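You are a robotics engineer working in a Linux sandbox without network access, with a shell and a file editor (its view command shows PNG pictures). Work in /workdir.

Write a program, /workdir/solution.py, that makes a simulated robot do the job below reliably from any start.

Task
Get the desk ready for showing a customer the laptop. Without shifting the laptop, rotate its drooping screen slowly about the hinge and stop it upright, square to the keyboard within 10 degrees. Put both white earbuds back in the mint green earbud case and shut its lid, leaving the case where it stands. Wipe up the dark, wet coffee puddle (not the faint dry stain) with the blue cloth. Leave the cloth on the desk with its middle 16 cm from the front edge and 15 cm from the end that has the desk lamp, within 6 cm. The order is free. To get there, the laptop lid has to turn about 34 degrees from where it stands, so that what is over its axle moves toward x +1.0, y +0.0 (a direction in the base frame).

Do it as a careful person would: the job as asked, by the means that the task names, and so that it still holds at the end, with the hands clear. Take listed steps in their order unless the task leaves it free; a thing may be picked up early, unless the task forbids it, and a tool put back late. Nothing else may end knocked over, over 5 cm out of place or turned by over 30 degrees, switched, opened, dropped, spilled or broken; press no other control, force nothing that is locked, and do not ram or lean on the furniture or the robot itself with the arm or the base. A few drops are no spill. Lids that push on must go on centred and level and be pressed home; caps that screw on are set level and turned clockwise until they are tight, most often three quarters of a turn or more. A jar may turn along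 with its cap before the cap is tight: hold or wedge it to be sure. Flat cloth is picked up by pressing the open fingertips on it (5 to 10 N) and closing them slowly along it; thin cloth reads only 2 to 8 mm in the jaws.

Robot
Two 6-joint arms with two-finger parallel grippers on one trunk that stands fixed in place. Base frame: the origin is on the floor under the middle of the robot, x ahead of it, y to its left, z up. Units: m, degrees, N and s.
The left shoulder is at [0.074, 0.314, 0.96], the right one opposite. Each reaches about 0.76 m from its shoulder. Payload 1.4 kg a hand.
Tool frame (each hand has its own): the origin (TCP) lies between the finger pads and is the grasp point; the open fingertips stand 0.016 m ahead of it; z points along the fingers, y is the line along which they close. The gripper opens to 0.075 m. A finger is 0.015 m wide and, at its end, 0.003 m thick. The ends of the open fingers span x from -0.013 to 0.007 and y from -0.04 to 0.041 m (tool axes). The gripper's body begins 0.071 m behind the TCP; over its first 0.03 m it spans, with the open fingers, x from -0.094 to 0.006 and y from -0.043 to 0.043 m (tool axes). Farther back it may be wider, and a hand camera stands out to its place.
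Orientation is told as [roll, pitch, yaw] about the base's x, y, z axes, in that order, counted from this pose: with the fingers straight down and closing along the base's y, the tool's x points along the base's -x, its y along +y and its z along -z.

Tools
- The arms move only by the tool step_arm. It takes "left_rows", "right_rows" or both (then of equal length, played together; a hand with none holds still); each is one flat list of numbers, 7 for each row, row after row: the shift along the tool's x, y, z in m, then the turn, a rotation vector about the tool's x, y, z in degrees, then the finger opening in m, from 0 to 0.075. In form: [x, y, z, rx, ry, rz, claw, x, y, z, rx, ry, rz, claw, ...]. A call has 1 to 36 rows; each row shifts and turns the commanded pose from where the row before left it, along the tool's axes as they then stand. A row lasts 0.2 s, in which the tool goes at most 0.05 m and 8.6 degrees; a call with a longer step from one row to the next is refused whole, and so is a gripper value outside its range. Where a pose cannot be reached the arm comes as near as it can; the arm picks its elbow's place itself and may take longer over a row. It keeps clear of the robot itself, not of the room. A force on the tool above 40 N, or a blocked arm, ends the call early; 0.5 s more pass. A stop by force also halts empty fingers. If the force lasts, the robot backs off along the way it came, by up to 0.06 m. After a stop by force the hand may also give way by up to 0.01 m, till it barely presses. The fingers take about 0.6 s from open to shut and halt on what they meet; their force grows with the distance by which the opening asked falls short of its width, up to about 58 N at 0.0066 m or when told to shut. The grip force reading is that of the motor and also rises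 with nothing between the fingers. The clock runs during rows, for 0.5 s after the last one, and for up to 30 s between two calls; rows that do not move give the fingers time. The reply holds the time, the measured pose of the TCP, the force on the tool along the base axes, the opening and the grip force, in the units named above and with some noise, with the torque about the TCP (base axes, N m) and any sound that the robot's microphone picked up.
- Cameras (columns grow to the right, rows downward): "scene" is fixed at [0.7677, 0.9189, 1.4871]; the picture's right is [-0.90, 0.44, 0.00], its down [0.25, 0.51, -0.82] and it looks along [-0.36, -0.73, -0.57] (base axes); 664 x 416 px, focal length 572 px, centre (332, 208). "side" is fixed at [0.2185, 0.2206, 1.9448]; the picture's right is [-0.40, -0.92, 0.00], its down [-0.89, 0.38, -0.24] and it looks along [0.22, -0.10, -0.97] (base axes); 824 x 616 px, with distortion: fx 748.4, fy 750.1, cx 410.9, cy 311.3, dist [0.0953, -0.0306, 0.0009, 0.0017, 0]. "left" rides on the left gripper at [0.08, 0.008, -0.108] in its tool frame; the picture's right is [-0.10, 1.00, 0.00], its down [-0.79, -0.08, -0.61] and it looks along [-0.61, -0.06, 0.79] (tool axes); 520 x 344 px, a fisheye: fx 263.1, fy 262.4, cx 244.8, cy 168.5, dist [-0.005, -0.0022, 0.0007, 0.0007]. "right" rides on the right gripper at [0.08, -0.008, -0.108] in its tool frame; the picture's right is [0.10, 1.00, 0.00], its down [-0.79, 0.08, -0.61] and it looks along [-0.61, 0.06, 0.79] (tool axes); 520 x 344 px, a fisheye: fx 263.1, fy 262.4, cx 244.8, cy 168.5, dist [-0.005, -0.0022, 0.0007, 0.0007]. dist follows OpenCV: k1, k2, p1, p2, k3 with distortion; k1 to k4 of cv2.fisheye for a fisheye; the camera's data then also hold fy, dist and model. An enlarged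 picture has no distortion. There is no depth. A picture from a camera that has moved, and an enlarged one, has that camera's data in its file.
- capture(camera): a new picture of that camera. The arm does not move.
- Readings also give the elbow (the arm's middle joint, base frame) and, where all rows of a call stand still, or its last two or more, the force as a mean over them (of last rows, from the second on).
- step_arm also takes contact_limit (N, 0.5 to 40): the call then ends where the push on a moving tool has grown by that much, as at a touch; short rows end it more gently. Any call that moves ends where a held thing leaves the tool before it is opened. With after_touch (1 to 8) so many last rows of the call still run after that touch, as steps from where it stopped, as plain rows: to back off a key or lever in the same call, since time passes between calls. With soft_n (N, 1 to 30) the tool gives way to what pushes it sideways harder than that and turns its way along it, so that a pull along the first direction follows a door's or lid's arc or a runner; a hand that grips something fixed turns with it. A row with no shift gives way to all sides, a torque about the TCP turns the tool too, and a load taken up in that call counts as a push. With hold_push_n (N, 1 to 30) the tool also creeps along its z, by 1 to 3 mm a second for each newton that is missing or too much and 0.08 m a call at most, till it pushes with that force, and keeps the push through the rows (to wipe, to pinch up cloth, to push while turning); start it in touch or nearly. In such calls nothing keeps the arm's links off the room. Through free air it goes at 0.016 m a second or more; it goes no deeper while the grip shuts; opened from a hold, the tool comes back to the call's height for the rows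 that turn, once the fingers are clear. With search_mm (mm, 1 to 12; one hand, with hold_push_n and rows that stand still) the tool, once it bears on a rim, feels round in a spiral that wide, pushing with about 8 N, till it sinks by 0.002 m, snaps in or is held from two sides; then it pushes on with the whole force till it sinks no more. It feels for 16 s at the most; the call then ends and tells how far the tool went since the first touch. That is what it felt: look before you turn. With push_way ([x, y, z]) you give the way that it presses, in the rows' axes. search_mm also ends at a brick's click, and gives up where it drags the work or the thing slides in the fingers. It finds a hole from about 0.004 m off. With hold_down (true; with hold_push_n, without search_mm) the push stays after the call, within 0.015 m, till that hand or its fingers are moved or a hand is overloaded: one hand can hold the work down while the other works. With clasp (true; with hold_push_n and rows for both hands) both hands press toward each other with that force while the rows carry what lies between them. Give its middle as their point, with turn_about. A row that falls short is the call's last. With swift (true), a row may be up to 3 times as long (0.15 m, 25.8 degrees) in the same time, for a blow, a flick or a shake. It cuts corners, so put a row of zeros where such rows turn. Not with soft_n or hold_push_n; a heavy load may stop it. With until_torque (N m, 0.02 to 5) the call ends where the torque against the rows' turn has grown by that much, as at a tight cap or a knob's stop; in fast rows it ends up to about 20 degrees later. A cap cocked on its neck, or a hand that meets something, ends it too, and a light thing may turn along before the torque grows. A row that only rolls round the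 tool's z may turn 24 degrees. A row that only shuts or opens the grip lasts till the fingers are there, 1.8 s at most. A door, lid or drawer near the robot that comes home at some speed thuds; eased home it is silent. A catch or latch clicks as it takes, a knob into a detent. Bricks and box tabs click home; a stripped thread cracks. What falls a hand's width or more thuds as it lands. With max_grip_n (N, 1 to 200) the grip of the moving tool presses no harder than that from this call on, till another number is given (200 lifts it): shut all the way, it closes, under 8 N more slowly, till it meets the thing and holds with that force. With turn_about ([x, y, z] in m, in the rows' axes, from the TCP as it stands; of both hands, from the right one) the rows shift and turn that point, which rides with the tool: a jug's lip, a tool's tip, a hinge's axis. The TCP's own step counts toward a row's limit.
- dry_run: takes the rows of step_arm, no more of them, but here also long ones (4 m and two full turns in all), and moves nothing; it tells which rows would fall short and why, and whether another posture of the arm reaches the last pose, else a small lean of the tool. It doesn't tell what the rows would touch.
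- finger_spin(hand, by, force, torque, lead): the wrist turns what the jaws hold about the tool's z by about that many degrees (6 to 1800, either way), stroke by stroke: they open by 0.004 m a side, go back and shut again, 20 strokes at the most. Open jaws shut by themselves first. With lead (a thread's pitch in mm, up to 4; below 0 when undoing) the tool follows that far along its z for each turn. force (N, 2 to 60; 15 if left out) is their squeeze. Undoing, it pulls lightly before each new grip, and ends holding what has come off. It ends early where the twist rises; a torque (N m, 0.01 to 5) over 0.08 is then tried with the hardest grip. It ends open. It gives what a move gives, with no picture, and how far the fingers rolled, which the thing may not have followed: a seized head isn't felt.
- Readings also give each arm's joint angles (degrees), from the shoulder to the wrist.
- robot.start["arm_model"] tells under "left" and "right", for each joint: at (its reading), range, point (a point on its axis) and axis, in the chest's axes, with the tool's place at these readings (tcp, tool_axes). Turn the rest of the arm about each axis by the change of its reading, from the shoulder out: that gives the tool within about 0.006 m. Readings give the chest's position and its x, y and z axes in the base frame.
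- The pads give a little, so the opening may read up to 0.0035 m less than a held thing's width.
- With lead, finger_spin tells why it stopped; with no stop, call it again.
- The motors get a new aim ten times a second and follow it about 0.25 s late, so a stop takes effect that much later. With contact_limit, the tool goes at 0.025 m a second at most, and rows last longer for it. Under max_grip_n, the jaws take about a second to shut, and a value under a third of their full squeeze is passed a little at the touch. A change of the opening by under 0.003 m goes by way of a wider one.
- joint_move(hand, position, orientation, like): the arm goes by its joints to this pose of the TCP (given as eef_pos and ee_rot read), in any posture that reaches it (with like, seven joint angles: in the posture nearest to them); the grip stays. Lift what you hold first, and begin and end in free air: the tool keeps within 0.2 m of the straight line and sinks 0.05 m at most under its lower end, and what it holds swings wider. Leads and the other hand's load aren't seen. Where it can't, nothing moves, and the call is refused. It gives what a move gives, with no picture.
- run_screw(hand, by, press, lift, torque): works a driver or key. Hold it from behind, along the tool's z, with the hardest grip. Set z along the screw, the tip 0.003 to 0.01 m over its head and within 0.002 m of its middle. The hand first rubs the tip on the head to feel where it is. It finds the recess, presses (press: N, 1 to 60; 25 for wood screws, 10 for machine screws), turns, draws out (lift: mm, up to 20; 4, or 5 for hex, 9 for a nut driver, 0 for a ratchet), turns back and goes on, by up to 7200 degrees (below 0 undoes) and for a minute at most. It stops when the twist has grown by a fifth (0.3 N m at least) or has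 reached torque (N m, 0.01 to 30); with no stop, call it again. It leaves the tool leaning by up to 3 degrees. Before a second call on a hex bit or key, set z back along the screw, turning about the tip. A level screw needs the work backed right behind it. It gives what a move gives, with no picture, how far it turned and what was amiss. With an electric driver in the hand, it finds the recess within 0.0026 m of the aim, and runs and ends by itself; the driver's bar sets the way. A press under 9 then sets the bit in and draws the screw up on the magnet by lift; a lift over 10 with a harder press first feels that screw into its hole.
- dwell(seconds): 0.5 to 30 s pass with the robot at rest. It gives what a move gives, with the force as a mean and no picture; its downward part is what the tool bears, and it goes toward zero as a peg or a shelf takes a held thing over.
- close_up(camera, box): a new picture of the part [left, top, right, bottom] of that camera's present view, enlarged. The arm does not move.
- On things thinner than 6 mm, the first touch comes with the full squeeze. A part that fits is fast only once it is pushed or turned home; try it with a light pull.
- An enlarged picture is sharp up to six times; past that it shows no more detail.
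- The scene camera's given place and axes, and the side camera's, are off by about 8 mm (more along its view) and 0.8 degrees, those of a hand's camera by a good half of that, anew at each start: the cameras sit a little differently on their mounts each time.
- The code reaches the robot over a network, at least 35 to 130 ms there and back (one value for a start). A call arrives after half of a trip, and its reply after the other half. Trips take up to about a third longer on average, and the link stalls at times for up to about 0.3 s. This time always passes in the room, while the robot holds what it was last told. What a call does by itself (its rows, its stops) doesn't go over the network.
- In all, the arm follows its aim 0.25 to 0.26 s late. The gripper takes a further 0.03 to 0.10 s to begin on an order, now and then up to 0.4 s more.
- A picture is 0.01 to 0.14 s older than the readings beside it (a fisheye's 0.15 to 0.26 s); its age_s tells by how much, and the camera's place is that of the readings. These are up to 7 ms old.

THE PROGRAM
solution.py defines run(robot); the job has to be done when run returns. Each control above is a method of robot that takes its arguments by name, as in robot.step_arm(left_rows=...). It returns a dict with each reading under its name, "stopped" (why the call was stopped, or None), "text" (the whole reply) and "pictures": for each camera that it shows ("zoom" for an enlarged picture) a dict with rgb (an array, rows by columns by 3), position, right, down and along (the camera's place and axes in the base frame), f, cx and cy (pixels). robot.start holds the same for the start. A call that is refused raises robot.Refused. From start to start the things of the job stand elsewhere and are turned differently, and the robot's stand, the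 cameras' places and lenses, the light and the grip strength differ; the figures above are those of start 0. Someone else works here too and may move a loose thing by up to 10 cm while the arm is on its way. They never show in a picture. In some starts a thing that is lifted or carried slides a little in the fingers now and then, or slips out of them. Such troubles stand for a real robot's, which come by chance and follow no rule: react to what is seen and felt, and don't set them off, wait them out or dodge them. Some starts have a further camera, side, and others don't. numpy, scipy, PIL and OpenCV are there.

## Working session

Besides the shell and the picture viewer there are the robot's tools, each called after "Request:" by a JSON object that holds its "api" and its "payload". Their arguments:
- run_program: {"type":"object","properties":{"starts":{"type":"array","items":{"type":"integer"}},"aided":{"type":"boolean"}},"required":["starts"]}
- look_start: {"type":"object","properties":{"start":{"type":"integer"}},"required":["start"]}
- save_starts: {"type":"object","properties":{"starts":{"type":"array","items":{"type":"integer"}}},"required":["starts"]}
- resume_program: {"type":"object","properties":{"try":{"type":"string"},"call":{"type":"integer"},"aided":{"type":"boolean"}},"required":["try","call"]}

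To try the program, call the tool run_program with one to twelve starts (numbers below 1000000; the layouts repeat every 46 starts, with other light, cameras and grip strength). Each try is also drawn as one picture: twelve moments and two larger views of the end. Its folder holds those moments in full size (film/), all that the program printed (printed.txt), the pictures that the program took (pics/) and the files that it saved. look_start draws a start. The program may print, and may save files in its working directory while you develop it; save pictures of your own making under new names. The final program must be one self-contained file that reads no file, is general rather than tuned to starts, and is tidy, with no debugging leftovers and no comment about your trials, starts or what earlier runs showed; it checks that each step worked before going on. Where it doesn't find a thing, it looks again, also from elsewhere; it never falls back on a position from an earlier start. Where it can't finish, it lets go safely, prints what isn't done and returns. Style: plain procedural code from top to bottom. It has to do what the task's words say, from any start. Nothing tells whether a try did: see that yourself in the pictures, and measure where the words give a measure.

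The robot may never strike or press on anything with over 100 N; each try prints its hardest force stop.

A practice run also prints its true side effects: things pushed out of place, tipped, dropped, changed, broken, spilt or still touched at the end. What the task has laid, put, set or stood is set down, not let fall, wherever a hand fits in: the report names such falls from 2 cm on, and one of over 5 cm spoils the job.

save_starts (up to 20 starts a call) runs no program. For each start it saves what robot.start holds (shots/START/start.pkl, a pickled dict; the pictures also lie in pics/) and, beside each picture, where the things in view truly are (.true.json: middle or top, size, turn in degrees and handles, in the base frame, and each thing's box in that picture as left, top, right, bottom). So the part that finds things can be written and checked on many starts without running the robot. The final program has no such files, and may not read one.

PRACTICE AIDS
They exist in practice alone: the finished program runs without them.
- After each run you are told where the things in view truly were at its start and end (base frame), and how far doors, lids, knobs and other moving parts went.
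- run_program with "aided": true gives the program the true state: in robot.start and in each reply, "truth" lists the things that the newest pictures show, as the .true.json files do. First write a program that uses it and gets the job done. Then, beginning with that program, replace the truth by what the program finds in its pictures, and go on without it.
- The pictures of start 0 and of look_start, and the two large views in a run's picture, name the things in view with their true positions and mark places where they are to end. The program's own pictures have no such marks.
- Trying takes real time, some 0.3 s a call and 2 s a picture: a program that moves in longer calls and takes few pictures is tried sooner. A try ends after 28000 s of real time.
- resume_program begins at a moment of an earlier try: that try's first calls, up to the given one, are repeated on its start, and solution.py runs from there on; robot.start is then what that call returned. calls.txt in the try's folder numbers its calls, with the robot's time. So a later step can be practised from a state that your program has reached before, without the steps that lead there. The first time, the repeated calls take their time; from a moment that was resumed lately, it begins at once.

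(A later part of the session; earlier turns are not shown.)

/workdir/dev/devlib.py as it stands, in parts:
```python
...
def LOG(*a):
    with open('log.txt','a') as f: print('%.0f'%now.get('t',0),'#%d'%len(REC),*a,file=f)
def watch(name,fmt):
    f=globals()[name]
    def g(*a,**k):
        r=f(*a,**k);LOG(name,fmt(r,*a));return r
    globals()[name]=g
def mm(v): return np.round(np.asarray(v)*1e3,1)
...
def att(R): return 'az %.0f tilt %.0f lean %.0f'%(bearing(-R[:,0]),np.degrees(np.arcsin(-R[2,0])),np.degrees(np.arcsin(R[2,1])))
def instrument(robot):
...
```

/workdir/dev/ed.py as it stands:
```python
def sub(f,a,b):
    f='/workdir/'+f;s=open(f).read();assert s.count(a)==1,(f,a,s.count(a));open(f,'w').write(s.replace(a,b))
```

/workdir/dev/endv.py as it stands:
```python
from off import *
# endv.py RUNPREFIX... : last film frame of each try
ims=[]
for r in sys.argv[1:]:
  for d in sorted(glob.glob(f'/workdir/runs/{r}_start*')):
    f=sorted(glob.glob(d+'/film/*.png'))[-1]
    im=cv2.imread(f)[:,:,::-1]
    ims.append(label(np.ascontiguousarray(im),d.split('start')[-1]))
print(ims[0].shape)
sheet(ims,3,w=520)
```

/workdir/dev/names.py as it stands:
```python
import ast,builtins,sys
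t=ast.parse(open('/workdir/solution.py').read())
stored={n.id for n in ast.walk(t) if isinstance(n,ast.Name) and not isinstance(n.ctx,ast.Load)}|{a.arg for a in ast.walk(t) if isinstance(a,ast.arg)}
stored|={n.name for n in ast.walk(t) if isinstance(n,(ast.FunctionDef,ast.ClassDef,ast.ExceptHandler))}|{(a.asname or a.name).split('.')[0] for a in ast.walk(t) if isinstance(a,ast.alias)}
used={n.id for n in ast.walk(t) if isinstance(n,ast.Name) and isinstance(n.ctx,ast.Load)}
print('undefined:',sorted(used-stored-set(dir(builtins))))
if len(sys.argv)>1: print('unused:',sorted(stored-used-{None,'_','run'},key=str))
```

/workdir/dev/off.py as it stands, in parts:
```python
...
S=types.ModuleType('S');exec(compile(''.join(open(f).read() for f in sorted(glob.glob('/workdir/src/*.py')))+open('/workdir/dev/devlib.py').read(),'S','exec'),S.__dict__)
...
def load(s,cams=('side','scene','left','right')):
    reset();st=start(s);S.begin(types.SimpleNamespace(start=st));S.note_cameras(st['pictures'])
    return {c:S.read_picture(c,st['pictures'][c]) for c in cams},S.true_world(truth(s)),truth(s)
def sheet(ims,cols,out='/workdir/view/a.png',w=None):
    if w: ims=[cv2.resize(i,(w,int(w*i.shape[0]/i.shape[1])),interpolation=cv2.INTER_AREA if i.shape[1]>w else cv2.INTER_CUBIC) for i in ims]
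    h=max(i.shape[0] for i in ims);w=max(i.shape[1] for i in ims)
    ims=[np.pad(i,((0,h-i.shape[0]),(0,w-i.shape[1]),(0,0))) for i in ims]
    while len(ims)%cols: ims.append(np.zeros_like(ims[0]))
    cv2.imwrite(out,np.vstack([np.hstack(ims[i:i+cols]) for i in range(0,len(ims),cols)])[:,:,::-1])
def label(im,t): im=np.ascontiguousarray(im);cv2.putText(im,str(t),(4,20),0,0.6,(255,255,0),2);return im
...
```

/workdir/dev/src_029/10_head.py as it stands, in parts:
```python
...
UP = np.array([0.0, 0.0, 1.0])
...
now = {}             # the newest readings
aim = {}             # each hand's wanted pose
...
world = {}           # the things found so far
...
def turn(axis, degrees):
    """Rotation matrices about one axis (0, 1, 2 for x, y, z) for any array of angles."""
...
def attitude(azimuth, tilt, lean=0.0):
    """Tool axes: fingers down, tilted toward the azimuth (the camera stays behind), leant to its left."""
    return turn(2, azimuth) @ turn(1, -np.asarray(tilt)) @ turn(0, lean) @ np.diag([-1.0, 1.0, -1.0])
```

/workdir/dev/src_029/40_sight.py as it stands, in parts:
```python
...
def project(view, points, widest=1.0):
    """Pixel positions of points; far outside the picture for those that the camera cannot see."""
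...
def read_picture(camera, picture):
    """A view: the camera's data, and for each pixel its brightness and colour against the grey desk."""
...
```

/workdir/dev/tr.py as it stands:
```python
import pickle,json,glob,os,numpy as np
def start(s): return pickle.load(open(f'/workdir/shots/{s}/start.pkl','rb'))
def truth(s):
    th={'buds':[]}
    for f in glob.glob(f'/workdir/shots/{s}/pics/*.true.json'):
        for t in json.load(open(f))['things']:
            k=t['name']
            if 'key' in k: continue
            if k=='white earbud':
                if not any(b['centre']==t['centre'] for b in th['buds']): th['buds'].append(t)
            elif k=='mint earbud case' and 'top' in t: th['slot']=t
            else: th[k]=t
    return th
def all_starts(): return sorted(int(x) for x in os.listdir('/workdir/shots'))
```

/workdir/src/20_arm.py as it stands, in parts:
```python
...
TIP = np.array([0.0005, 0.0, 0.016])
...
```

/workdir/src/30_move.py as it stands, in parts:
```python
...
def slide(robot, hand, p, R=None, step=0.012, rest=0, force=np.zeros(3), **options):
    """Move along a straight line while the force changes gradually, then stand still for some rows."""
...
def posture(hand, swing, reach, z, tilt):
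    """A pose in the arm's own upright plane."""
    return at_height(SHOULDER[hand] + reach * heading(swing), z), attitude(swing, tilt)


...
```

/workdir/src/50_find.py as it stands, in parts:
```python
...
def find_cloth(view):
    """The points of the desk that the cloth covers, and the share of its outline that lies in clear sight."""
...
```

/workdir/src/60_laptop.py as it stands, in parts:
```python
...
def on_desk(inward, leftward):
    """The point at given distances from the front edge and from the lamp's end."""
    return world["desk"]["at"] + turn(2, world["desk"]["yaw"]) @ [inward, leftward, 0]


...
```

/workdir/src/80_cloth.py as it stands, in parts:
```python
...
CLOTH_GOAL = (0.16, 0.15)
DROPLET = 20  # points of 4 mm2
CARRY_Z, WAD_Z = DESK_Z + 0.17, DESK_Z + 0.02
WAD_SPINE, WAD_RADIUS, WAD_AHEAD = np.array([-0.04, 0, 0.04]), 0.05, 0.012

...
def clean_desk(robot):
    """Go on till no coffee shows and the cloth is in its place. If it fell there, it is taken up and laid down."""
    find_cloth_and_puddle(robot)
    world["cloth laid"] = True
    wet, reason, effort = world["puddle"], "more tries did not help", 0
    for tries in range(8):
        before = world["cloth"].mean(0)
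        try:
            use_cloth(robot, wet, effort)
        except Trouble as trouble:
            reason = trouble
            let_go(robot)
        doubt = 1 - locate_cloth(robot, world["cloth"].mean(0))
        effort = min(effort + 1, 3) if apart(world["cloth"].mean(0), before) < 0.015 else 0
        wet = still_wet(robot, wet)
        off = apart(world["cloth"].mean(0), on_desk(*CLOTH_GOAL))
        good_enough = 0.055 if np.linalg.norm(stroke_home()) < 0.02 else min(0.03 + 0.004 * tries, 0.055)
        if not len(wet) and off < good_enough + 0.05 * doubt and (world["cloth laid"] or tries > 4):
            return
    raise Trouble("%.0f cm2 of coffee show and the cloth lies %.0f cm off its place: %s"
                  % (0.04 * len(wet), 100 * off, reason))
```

```bash
cd /workdir/dev; cp ../solution.py final_034.py; cp -r ../src src_034; sed -n 488,580p ../solution.py; cat ../runs/034_start9211/pics/232_side.json; sed -n 135,200p ../runs/034_start9211/calls.txt | tr '\n' ';'
```

```text
        cv2.fillConvexPoly(mask, cv2.convexHull(np.round(pixels).astype(np.int32)), 1)


def own_parts(view):
    """The pixels in which the robot sees itself."""
    mask = np.zeros(view["rgb"].shape[:2], np.uint8)
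    ring = heading(np.arange(0, 360, 30)) @ view["axes"].T
    for x, y in zip(*grid([-0.085, 0, 0.085], np.linspace(-0.405, 0.405, 11))):
        cover(mask, view, box_corners(BASE_PLATE[0] + [x, y, 0], np.eye(3), np.array([0.044, 0.043, 0.037])))
    for hand in HANDS:
        p, R = measured(hand)
        fingers, body = hand_balls(now[hand + "_gripper_width"])
        if hand == view["camera"]:
            for side in (-1, 1):
                shape = FINGER_OUTLINE + [0, now[hand + "_gripper_width"] / 2, 0]
                for part in (shape[:8], shape[4:]):
                    cover(mask, view, p + (part * [1, side, 1]) @ R.T)
            if hand in holding:
                cover(mask, view, box_corners(p + R @ [0, 0, 0.011], R, np.array([0.024, 0.008, 0.008])))
            mask[max(int(project(view, p + R @ [0.007, 0, -0.05])[1]), 0):] = 1
            continue
        links = np.vstack([SHOULDER[hand] - 0.05 * UP, arm_shape(hand, solve_joints(hand, p, R)[0])[2]])
        for a, b in zip(links, links[1:]):
            cover(mask, view, np.vstack([a + 0.06 * ring, b + 0.06 * ring]))
        for ball in np.vstack([fingers, body]):
            cover(mask, view, p + R @ ball[:3] + (ball[3] + 0.015) * ring)
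    return mask


def lens_axes(picture):
    return np.column_stack([picture[k] for k in ("right", "down", "along")])


def read_picture(camera, picture):
    """A view: the camera's data, and for each pixel its brightness and colour against the grey desk."""
    view = dict(picture, camera=camera, axes=lens_axes(picture))
    view["position"] = np.array(picture["position"], float)
    if camera in HANDS:
        view["hand"] = (*measured(camera), now[camera + "_gripper_width"])
        view["position"] += view["hand"][1] @ mount.get(camera, np.zeros(3))
    view["clear"] = 1 - own_parts(view)
    rgb = picture["rgb"].astype(np.float32) + 3
    level = rgb.mean(-1)
    grey = (np.ptp(rgb, axis=-1) < 0.16 * level) & (level > 45) & (level < 190) & (view["clear"] > 0)
    rgb /= np.median(rgb[grey], 0) if grey.any() else 100
    level = rgb.mean(-1)
    red, blue = ((rgb[..., i] - rgb[..., 1]) / (level + 0.04) for i in (0, 2))
    view["layers"] = np.dstack([level, red, blue, view["clear"]]).astype(np.float32)
    return view


def capture(robot, camera):
    lenses[camera] = robot.capture(camera=camera)["pictures"][camera]
    return read_picture(camera, lenses[camera])


def close_up(robot, camera, at, half):
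    """An enlarged view of the surroundings of a point, or None where the camera does not look that way."""
    lens = dict(lenses[camera], axes=lens_axes(lenses[camera]))
    if camera in HANDS:
        p, R = measured(camera)
        lens.update(position=p + R @ camera_in_hand[camera][0], axes=R @ camera_in_hand[camera][1])
    size = np.array(lens["rgb"].shape[1::-1])
    middle = project(lens, at)
    if not np.all((middle > 0) & (middle < size)):
        return None
    shape = np.ones(2) if camera in HANDS else size / size[1]
    reach = shape * min(half * lens["f"] / np.linalg.norm(at - lens["position"]), size[1] / 2 - 1)
    middle = np.clip(middle, reach, size - reach)
    reply = robot.close_up(camera=camera, box=[int(v) for v in (*(middle - reach), *(middle + reach))])
    return read_picture(camera, reply["pictures"]["zoom"])


def sample(view, points):
    """Brightness, redness, blueness and whether the sight is clear, at points in space."""
    pixels = project(view, points).astype(np.float32)
    flat = pixels.reshape(-1, pixels.shape[-2], 2)
    values = cv2.remap(view["layers"], flat[..., 0], flat[..., 1], cv2.INTER_LINEAR).reshape(pixels.shape[:-1] + (4,))
    return values[..., 0], values[..., 1], values[..., 2], values[..., 3] > 0.99


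def level_points(origin, yaw, xs, ys, z=DESK_Z):
    """A level grid of points, with rows along the yaw and columns to its left."""
    return at_height(origin, z) + xs[:, None, None] * heading(yaw) + ys[None, :, None] * heading(yaw + 90)


def blobs(mask, least):
    """The connected parts of a mask that have some least number of pixels, largest first."""
    count, labels, stats, _ = cv2.connectedComponentsWithStats(mask.astype(np.uint8))
    areas = stats[:, cv2.CC_STAT_AREA]
    return [labels == i for i in sorted(range(1, count), key=lambda i: -areas[i]) if areas[i] >= least]


{"position": [0.3254, 0.2379, 1.9567], "right": [-0.9061, -0.4232, 0.0], "down": [-0.4174, 0.8936, -0.165], "along": [0.0698, -0.1495, -0.9863], "f": 763.6, "cx": 410.9, "cy": 311.3, "fy": 765.3, "dist": [0.0953, -0.0306, 0.0009, 0.0017, 0], "model": "radial", "age_s": 0.073}135 262.4 s step_arm;136 262.5 s capture;137 265.1 s step_arm;138 267.9 s step_arm;139 269.8 s step_arm;140 270.9 s step_arm;141 272.1 s step_arm;142 273.3 s step_arm;143 275.2 s step_arm;144 276.6 s step_arm;145 280.2 s step_arm;146 288.0 s step_arm;147 288.8 s step_arm;148 288.9 s capture;149 289.0 s capture;150 289.2 s close_up;151 297.6 s step_arm;152 298.4 s step_arm;153 298.5 s capture;154 301.1 s step_arm;155 303.9 s step_arm;156 305.7 s step_arm;157 306.9 s step_arm;158 308.5 s step_arm;159 310.4 s step_arm;160 311.6 s step_arm;161 313.0 s step_arm;162 316.5 s step_arm;163 320.7 s step_arm;164 323.5 s step_arm;165 326.3 s step_arm;166 328.3 s step_arm;167 336.1 s step_arm;168 343.9 s step_arm;169 348.1 s step_arm;170 351.6 s step_arm;171 356.6 s step_arm;172 356.7 s capture;173 356.9 s close_up;174 358.1 s step_arm;175 361.9 s step_arm;176 363.9 s step_arm;177 365.2 s step_arm;178 366.6 s step_arm;179 367.8 s step_arm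;180 368.6 s step_arm;181 370.4 s step_arm;182 373.6 s step_arm;183 378.8 s step_arm;184 378.9 s capture;185 379.1 s capture;186 379.3 s close_up;187 387.7 s step_arm;188 387.8 s capture;189 390.1 s step_arm;190 393.2 s step_arm;191 394.6 s step_arm;192 398.5 s step_arm;193 400.9 s step_arm;194 408.3 s step_arm;195 408.4 s capture;196 408.6 s capture;197 408.8 s close_up;
```

```bash
cd /workdir/dev && cat > t_end.py <<'EOF'
from off import *
import json
def endview(d):
    s=int(d.split('start')[-1]);views,w,th=load(s%46,cams=());S.world.update(w);S.world['case']['angle']=0;S.world['buds']=[]
    for h in S.HANDS:
        p,R=S.posture(h,w['desk']['yaw']+(80 if h=='left' else -80),0.28,0.96,10)
        S.now[h+'_eef_pos']=p;S.now[h+'_ee_rot']=S.Rotation.from_matrix(R@S.attitude(0,0)).as_euler('xyz',degrees=True)
    f=sorted(glob.glob(d+'/pics/*_side.png')+glob.glob(d+'/pics/*_scene.png'))[-1]
    pic=json.load(open(f[:-3]+'json'));pic['rgb']=cv2.imread(f)[:,:,::-1].copy()
    for k in('position','right','down','along'): pic[k]=np.array(pic[k])
    return S.read_picture(f.split('_')[-1][:-4],pic)
if __name__=='__main__':
  ims=[]
  for r in sys.argv[1:]:
    for d in sorted(glob.glob(f'/workdir/runs/{r}_start*')):
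        v=endview(d);c,share=S.find_cloth(v)
        if c is None: print(d,'none');continue
        q=c[:,:2]-c[:,:2].mean(0);ax=np.linalg.svd(q,full_matrices=False)[2];L=np.ptp(q@ax.T,axis=0)
        dist=np.linalg.norm((c-S.world['case']['at'])[:,:2],axis=1)
        ring=(dist<0.055).sum()*9e-6/(np.pi*(.055**2-.042**2))
        t='%s %s L%.0fx%.0f A%.0f ring%.2f'%(d.split('start')[-1],v['camera'][:2],*(L*100),len(c)*.09,ring)
        print(t,'share %.2f min %.3f'%(share,dist.min()))
        if L[0]>0.2 or ring>0.02:
            u=S.project(v,S.on_desk(0.16,0.2)).astype(int);im=np.pad(v['rgb'],((100,100),(100,100),(0,0)))[u[1]:u[1]+200,u[0]:u[0]+200]
            ims.append(label(cv2.resize(im,(400,400)),t))
  sheet(ims,5,w=300)
EOF
python3 t_end.py 027 028 029 030 033 034
```

```text
107 sc L14x11 A106 ring0.00 share 0.95 min 0.203
145 sc L15x12 A119 ring0.17 share 0.93 min 0.042
46 sc L17x14 A162 ring0.00 share 1.00 min 0.190
49 sc L15x13 A111 ring0.01 share 1.00 min 0.052
51 sc L20x17 A213 ring0.00 share 0.75 min 0.184
64 sc L13x13 A113 ring0.35 share 1.00 min 0.042
71 sc L15x12 A97 ring0.00 share 1.00 min 0.220
89 sc L19x13 A159 ring0.00 share 1.00 min 0.122
104 si L16x14 A141 ring0.14 share 1.00 min 0.044
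110 si L19x7 A95 ring0.26 share 1.00 min 0.042
112 sc L18x10 A120 ring0.34 share 1.00 min 0.042
117 si L18x9 A122 ring0.00 share 1.00 min 0.187
125 si L18x16 A203 ring0.02 share 1.00 min 0.054
126 sc L16x12 A131 ring0.22 share 1.00 min 0.043
134 sc L17x10 A114 ring0.00 share 0.83 min 0.162
153 si L16x11 A112 ring0.00 share 0.67 min 0.127
191 si L10x9 A58 ring0.00 share 0.75 min 0.098
97 sc L14x13 A120 ring0.38 share 1.00 min 0.042
108 si L16x9 A107 ring0.01 share 1.00 min 0.052
119 sc L20x10 A111 ring0.00 share 1.00 min 0.083
121 si L16x8 A100 ring0.00 share 1.00 min 0.113
128 sc L20x10 A106 ring0.00 share 1.00 min 0.068
132 sc L16x13 A152 ring0.00 share 1.00 min 0.172
135 sc L20x8 A126 ring0.00 share 1.00 min 0.085
199 sc L15x9 A116 ring0.00 share 0.86 min 0.128
92 sc L16x13 A130 ring0.00 share 1.00 min 0.205
4601 si L16x10 A99 ring0.00 share 1.00 min 0.174
4604 si L16x9 A110 ring0.00 share 1.00 min 0.135
4613 si L15x10 A103 ring0.00 share 1.00 min 0.157
4614 si L17x8 A107 ring0.28 share 1.00 min 0.042
4619 si L15x12 A131 ring0.00 share 1.00 min 0.155
4622 si L13x11 A107 ring0.00 share 1.00 min 0.121
4623 si L16x13 A151 ring0.00 share 1.00 min 0.107
4624 si L14x14 A152 ring0.00 share 1.00 min 0.058
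4626 si L18x9 A117 ring0.01 share 1.00 min 0.052
4628 si L18x11 A138 ring0.00 share 1.00 min 0.124
4630 si L15x12 A134 ring0.00 share 1.00 min 0.080
4631 si L13x10 A91 ring0.00 share 1.00 min 0.220
4605 sc L17x12 A124 ring0.32 share 1.00 min 0.042
4607 sc L12x9 A85 ring0.00 share 0.80 min 0.063
4615 si L16x9 A106 ring0.00 share 0.81 min 0.178
4637 si L15x10 A105 ring0.00 share 1.00 min 0.072
4638 sc L18x11 A132 ring0.00 share 1.00 min 0.088
4641 si L15x7 A84 ring0.00 share 1.00 min 0.079
9206 si L26x13 A245 ring0.35 share 1.00 min 0.042
9208 si L17x9 A126 ring0.00 share 1.00 min 0.127
9209 si L17x10 A119 ring0.22 share 1.00 min 0.042
9210 si L17x13 A146 ring0.00 share 1.00 min 0.141
9211 si L26x13 A193 ring0.39 share 1.00 min 0.041
9221 si L17x9 A115 ring0.00 share 1.00 min 0.156
9232 si L18x11 A139 ring0.00 share 1.00 min 0.082
9235 si L15x12 A125 ring0.00 share 1.00 min 0.192
9239 si L16x12 A123 ring0.00 share 1.00 min 0.150
9242 si L9x8 A49 ring0.00 share 0.70 min 0.202
9244 si L21x15 A194 ring0.00 share 1.00 min 0.077
9245 si L17x13 A142 ring0.00 share 1.00 min 0.103
```

View /workdir/view/a.png

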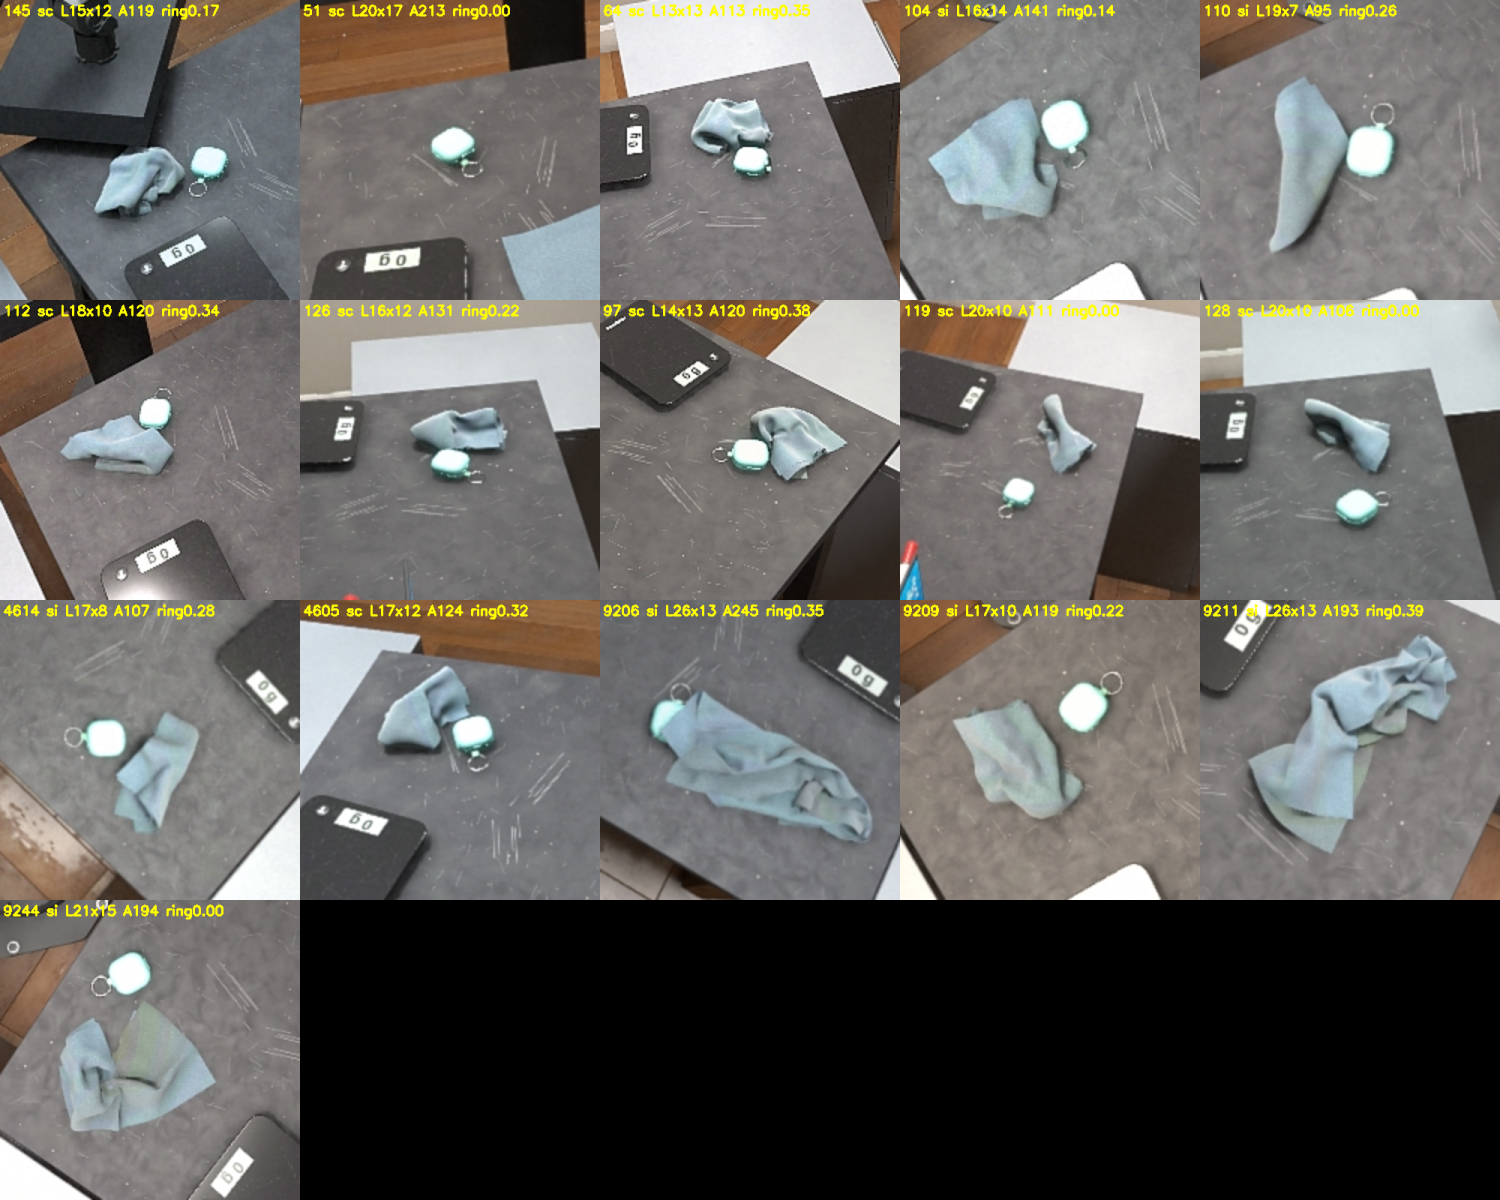

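```bash
cd /workdir/dev && python3 - <<'EOF'
from t_end import *
out=[]
for r in '027 028 029 030 033 034'.split():
    for d in sorted(glob.glob(f'/workdir/runs/{r}_start*')):
        v=endview(d);c,share=S.find_cloth(v)
        out.append((round(float(np.linalg.norm(c.std(0)))*100,1),d.split('start')[-1],v['camera'][:2]))
print(sorted(out)[::-1][:20])
EOF
cat ed.py e_fall.py; cat build.sh
```

```text
[(7.5, '9211', 'si'), (7.4, '9206', 'si'), (6.6, '9244', 'si'), (6.0, '51', 'sc'), (5.8, '125', 'si'), (5.4, '89', 'sc'), (5.4, '46', 'sc'), (5.4, '135', 'sc'), (5.4, '128', 'sc'), (5.4, '119', 'sc'), (5.3, '9232', 'si'), (5.2, '9210', 'si'), (5.2, '9208', 'si'), (5.1, '9245', 'si'), (5.1, '4638', 'sc'), (5.1, '4624', 'si'), (5.1, '4623', 'si'), (5.1, '132', 'sc'), (5.1, '117', 'si'), (5.1, '112', 'sc')]
def sub(f,a,b):
    f='/workdir/'+f;s=open(f).read();assert s.count(a)==1,(f,a,s.count(a));open(f,'w').write(s.replace(a,b))
real_run=run
def once(name,before):
    f=globals()[name];done=[]
    def g(*a,**k):
        first=not done;done.append(1)
        if first: LOG('INJECT',name);before(*a)
        return f(*a,**k)
    globals()[name]=g
def run(robot):
    h=int(robot.start["pictures"]["scene"]["rgb"].sum())
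    if h%2: del robot.start["pictures"]["side"];LOG('NO SIDE')
    robot=instrument(robot)
    watch('lay_cloth',lambda r,ro,h:'%s %s tip %s'%(h,att(aim[h][1]),mm((aim[h][0]+aim[h][1]@TIP-world['desk']['at'])@turn(2,world['desk']['yaw']))[:2]))
    watch('drag_cloth',lambda r,ro,h,st,e:'%s %s %s %d'%(h,att(aim[h][1]),mm(st),e))
    watch('wipe',lambda r,ro,h,*a:'%s %s'%(h,att(aim[h][1])))
    def lose(robot,hand):
        set_jaws(robot,hand,0.05);set_jaws(robot,hand,0.0,rows=6);raise Slip('injected')
    once('lay_cloth',lose)
    real_run(robot)
#!/bin/bash
# build.sh [exp file]: library + dev helpers + experiment, or the final program
cd /workdir
if [ -n "$1" ]; then cat src/*.py dev/devlib.py "$1" > solution.py; python3 dev/names.py; else cat src/*.py > solution.py; python3 dev/names.py all; fi
python3 -m py_compile solution.py && wc -l solution.py
```

```bash
cd /workdir/dev && python3 - <<'EOF'
from ed import sub
f='src/80_cloth.py'
sub(f,'''DROPLET = 20  # points of 4 mm2
''','''DROPLET = 20  # points of 4 mm2
UNFOLDED = 0.062  # the spread about its middle from which the cloth counts as unfolded
''')
sub(f,'''    """Go on till no coffee shows and the cloth is in its place. If it fell there, it is taken up and laid down."""
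''','''    """Go on till no coffee shows and the cloth is in its place. If it fell there or sprawls unfolded, it is taken up
    and laid down again."""
''')
sub(f,'''        effort = min(effort + 1, 3) if''','''        if np.linalg.norm(world["cloth"].std(0)) > UNFOLDED:
            world["cloth laid"] = False
        effort = min(effort + 1, 3) if''')
EOF
cat > e_thin.py <<'EOF'
real_run=run
def run(robot):
    h=int(robot.start["pictures"]["scene"]["rgb"].sum())
    if h%2: del robot.start["pictures"]["side"];LOG('NO SIDE')
    robot=instrument(robot)
    watch('lay_cloth',lambda r,ro,h:'%s %s tip %s'%(h,att(aim[h][1]),mm((aim[h][0]+aim[h][1]@TIP-world['desk']['at'])@turn(2,world['desk']['yaw']))[:2]))
    watch('drag_cloth',lambda r,ro,h,st,e:'%s %s %s %d'%(h,att(aim[h][1]),mm(st),e))
    watch('wipe',lambda r,ro,h,*a:'%s %s'%(h,att(aim[h][1])))
    watch('locate_cloth',lambda r,*a:'spread %.1f'%(100*np.linalg.norm(world['cloth'].std(0))))
    f=pinch_cloth;c0=come_over_cloth;state=dict(n=0,on=False)
    def over(robot,hand,plan,opening):
        p,R=c0(robot,hand,plan,opening)
        if state['on']:
            off=[np.array([-0.03,0.035,0]),np.array([-0.04,0,0]),np.array([-0.03,-0.035,0])][h//2%3]
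            p=p+turn(2,world['desk']['yaw'])@off;LOG('INJECT off',off);slide(robot,hand,p+0.06*UP,R)
        return p,R
    def pinch(robot,hand,newtons):
        state['on']=state['n']<3;state['n']+=1
        try: f(robot,hand,(3 if h//6%2 else 5) if state['on'] else newtons);state['n']=9
        finally: state['on']=False
    globals().update(pinch_cloth=pinch,come_over_cloth=over)
    real_run(robot)
EOF
cd .. && dev/build.sh dev/e_thin.py
```

```text
undefined: []
1953 solution.py
```

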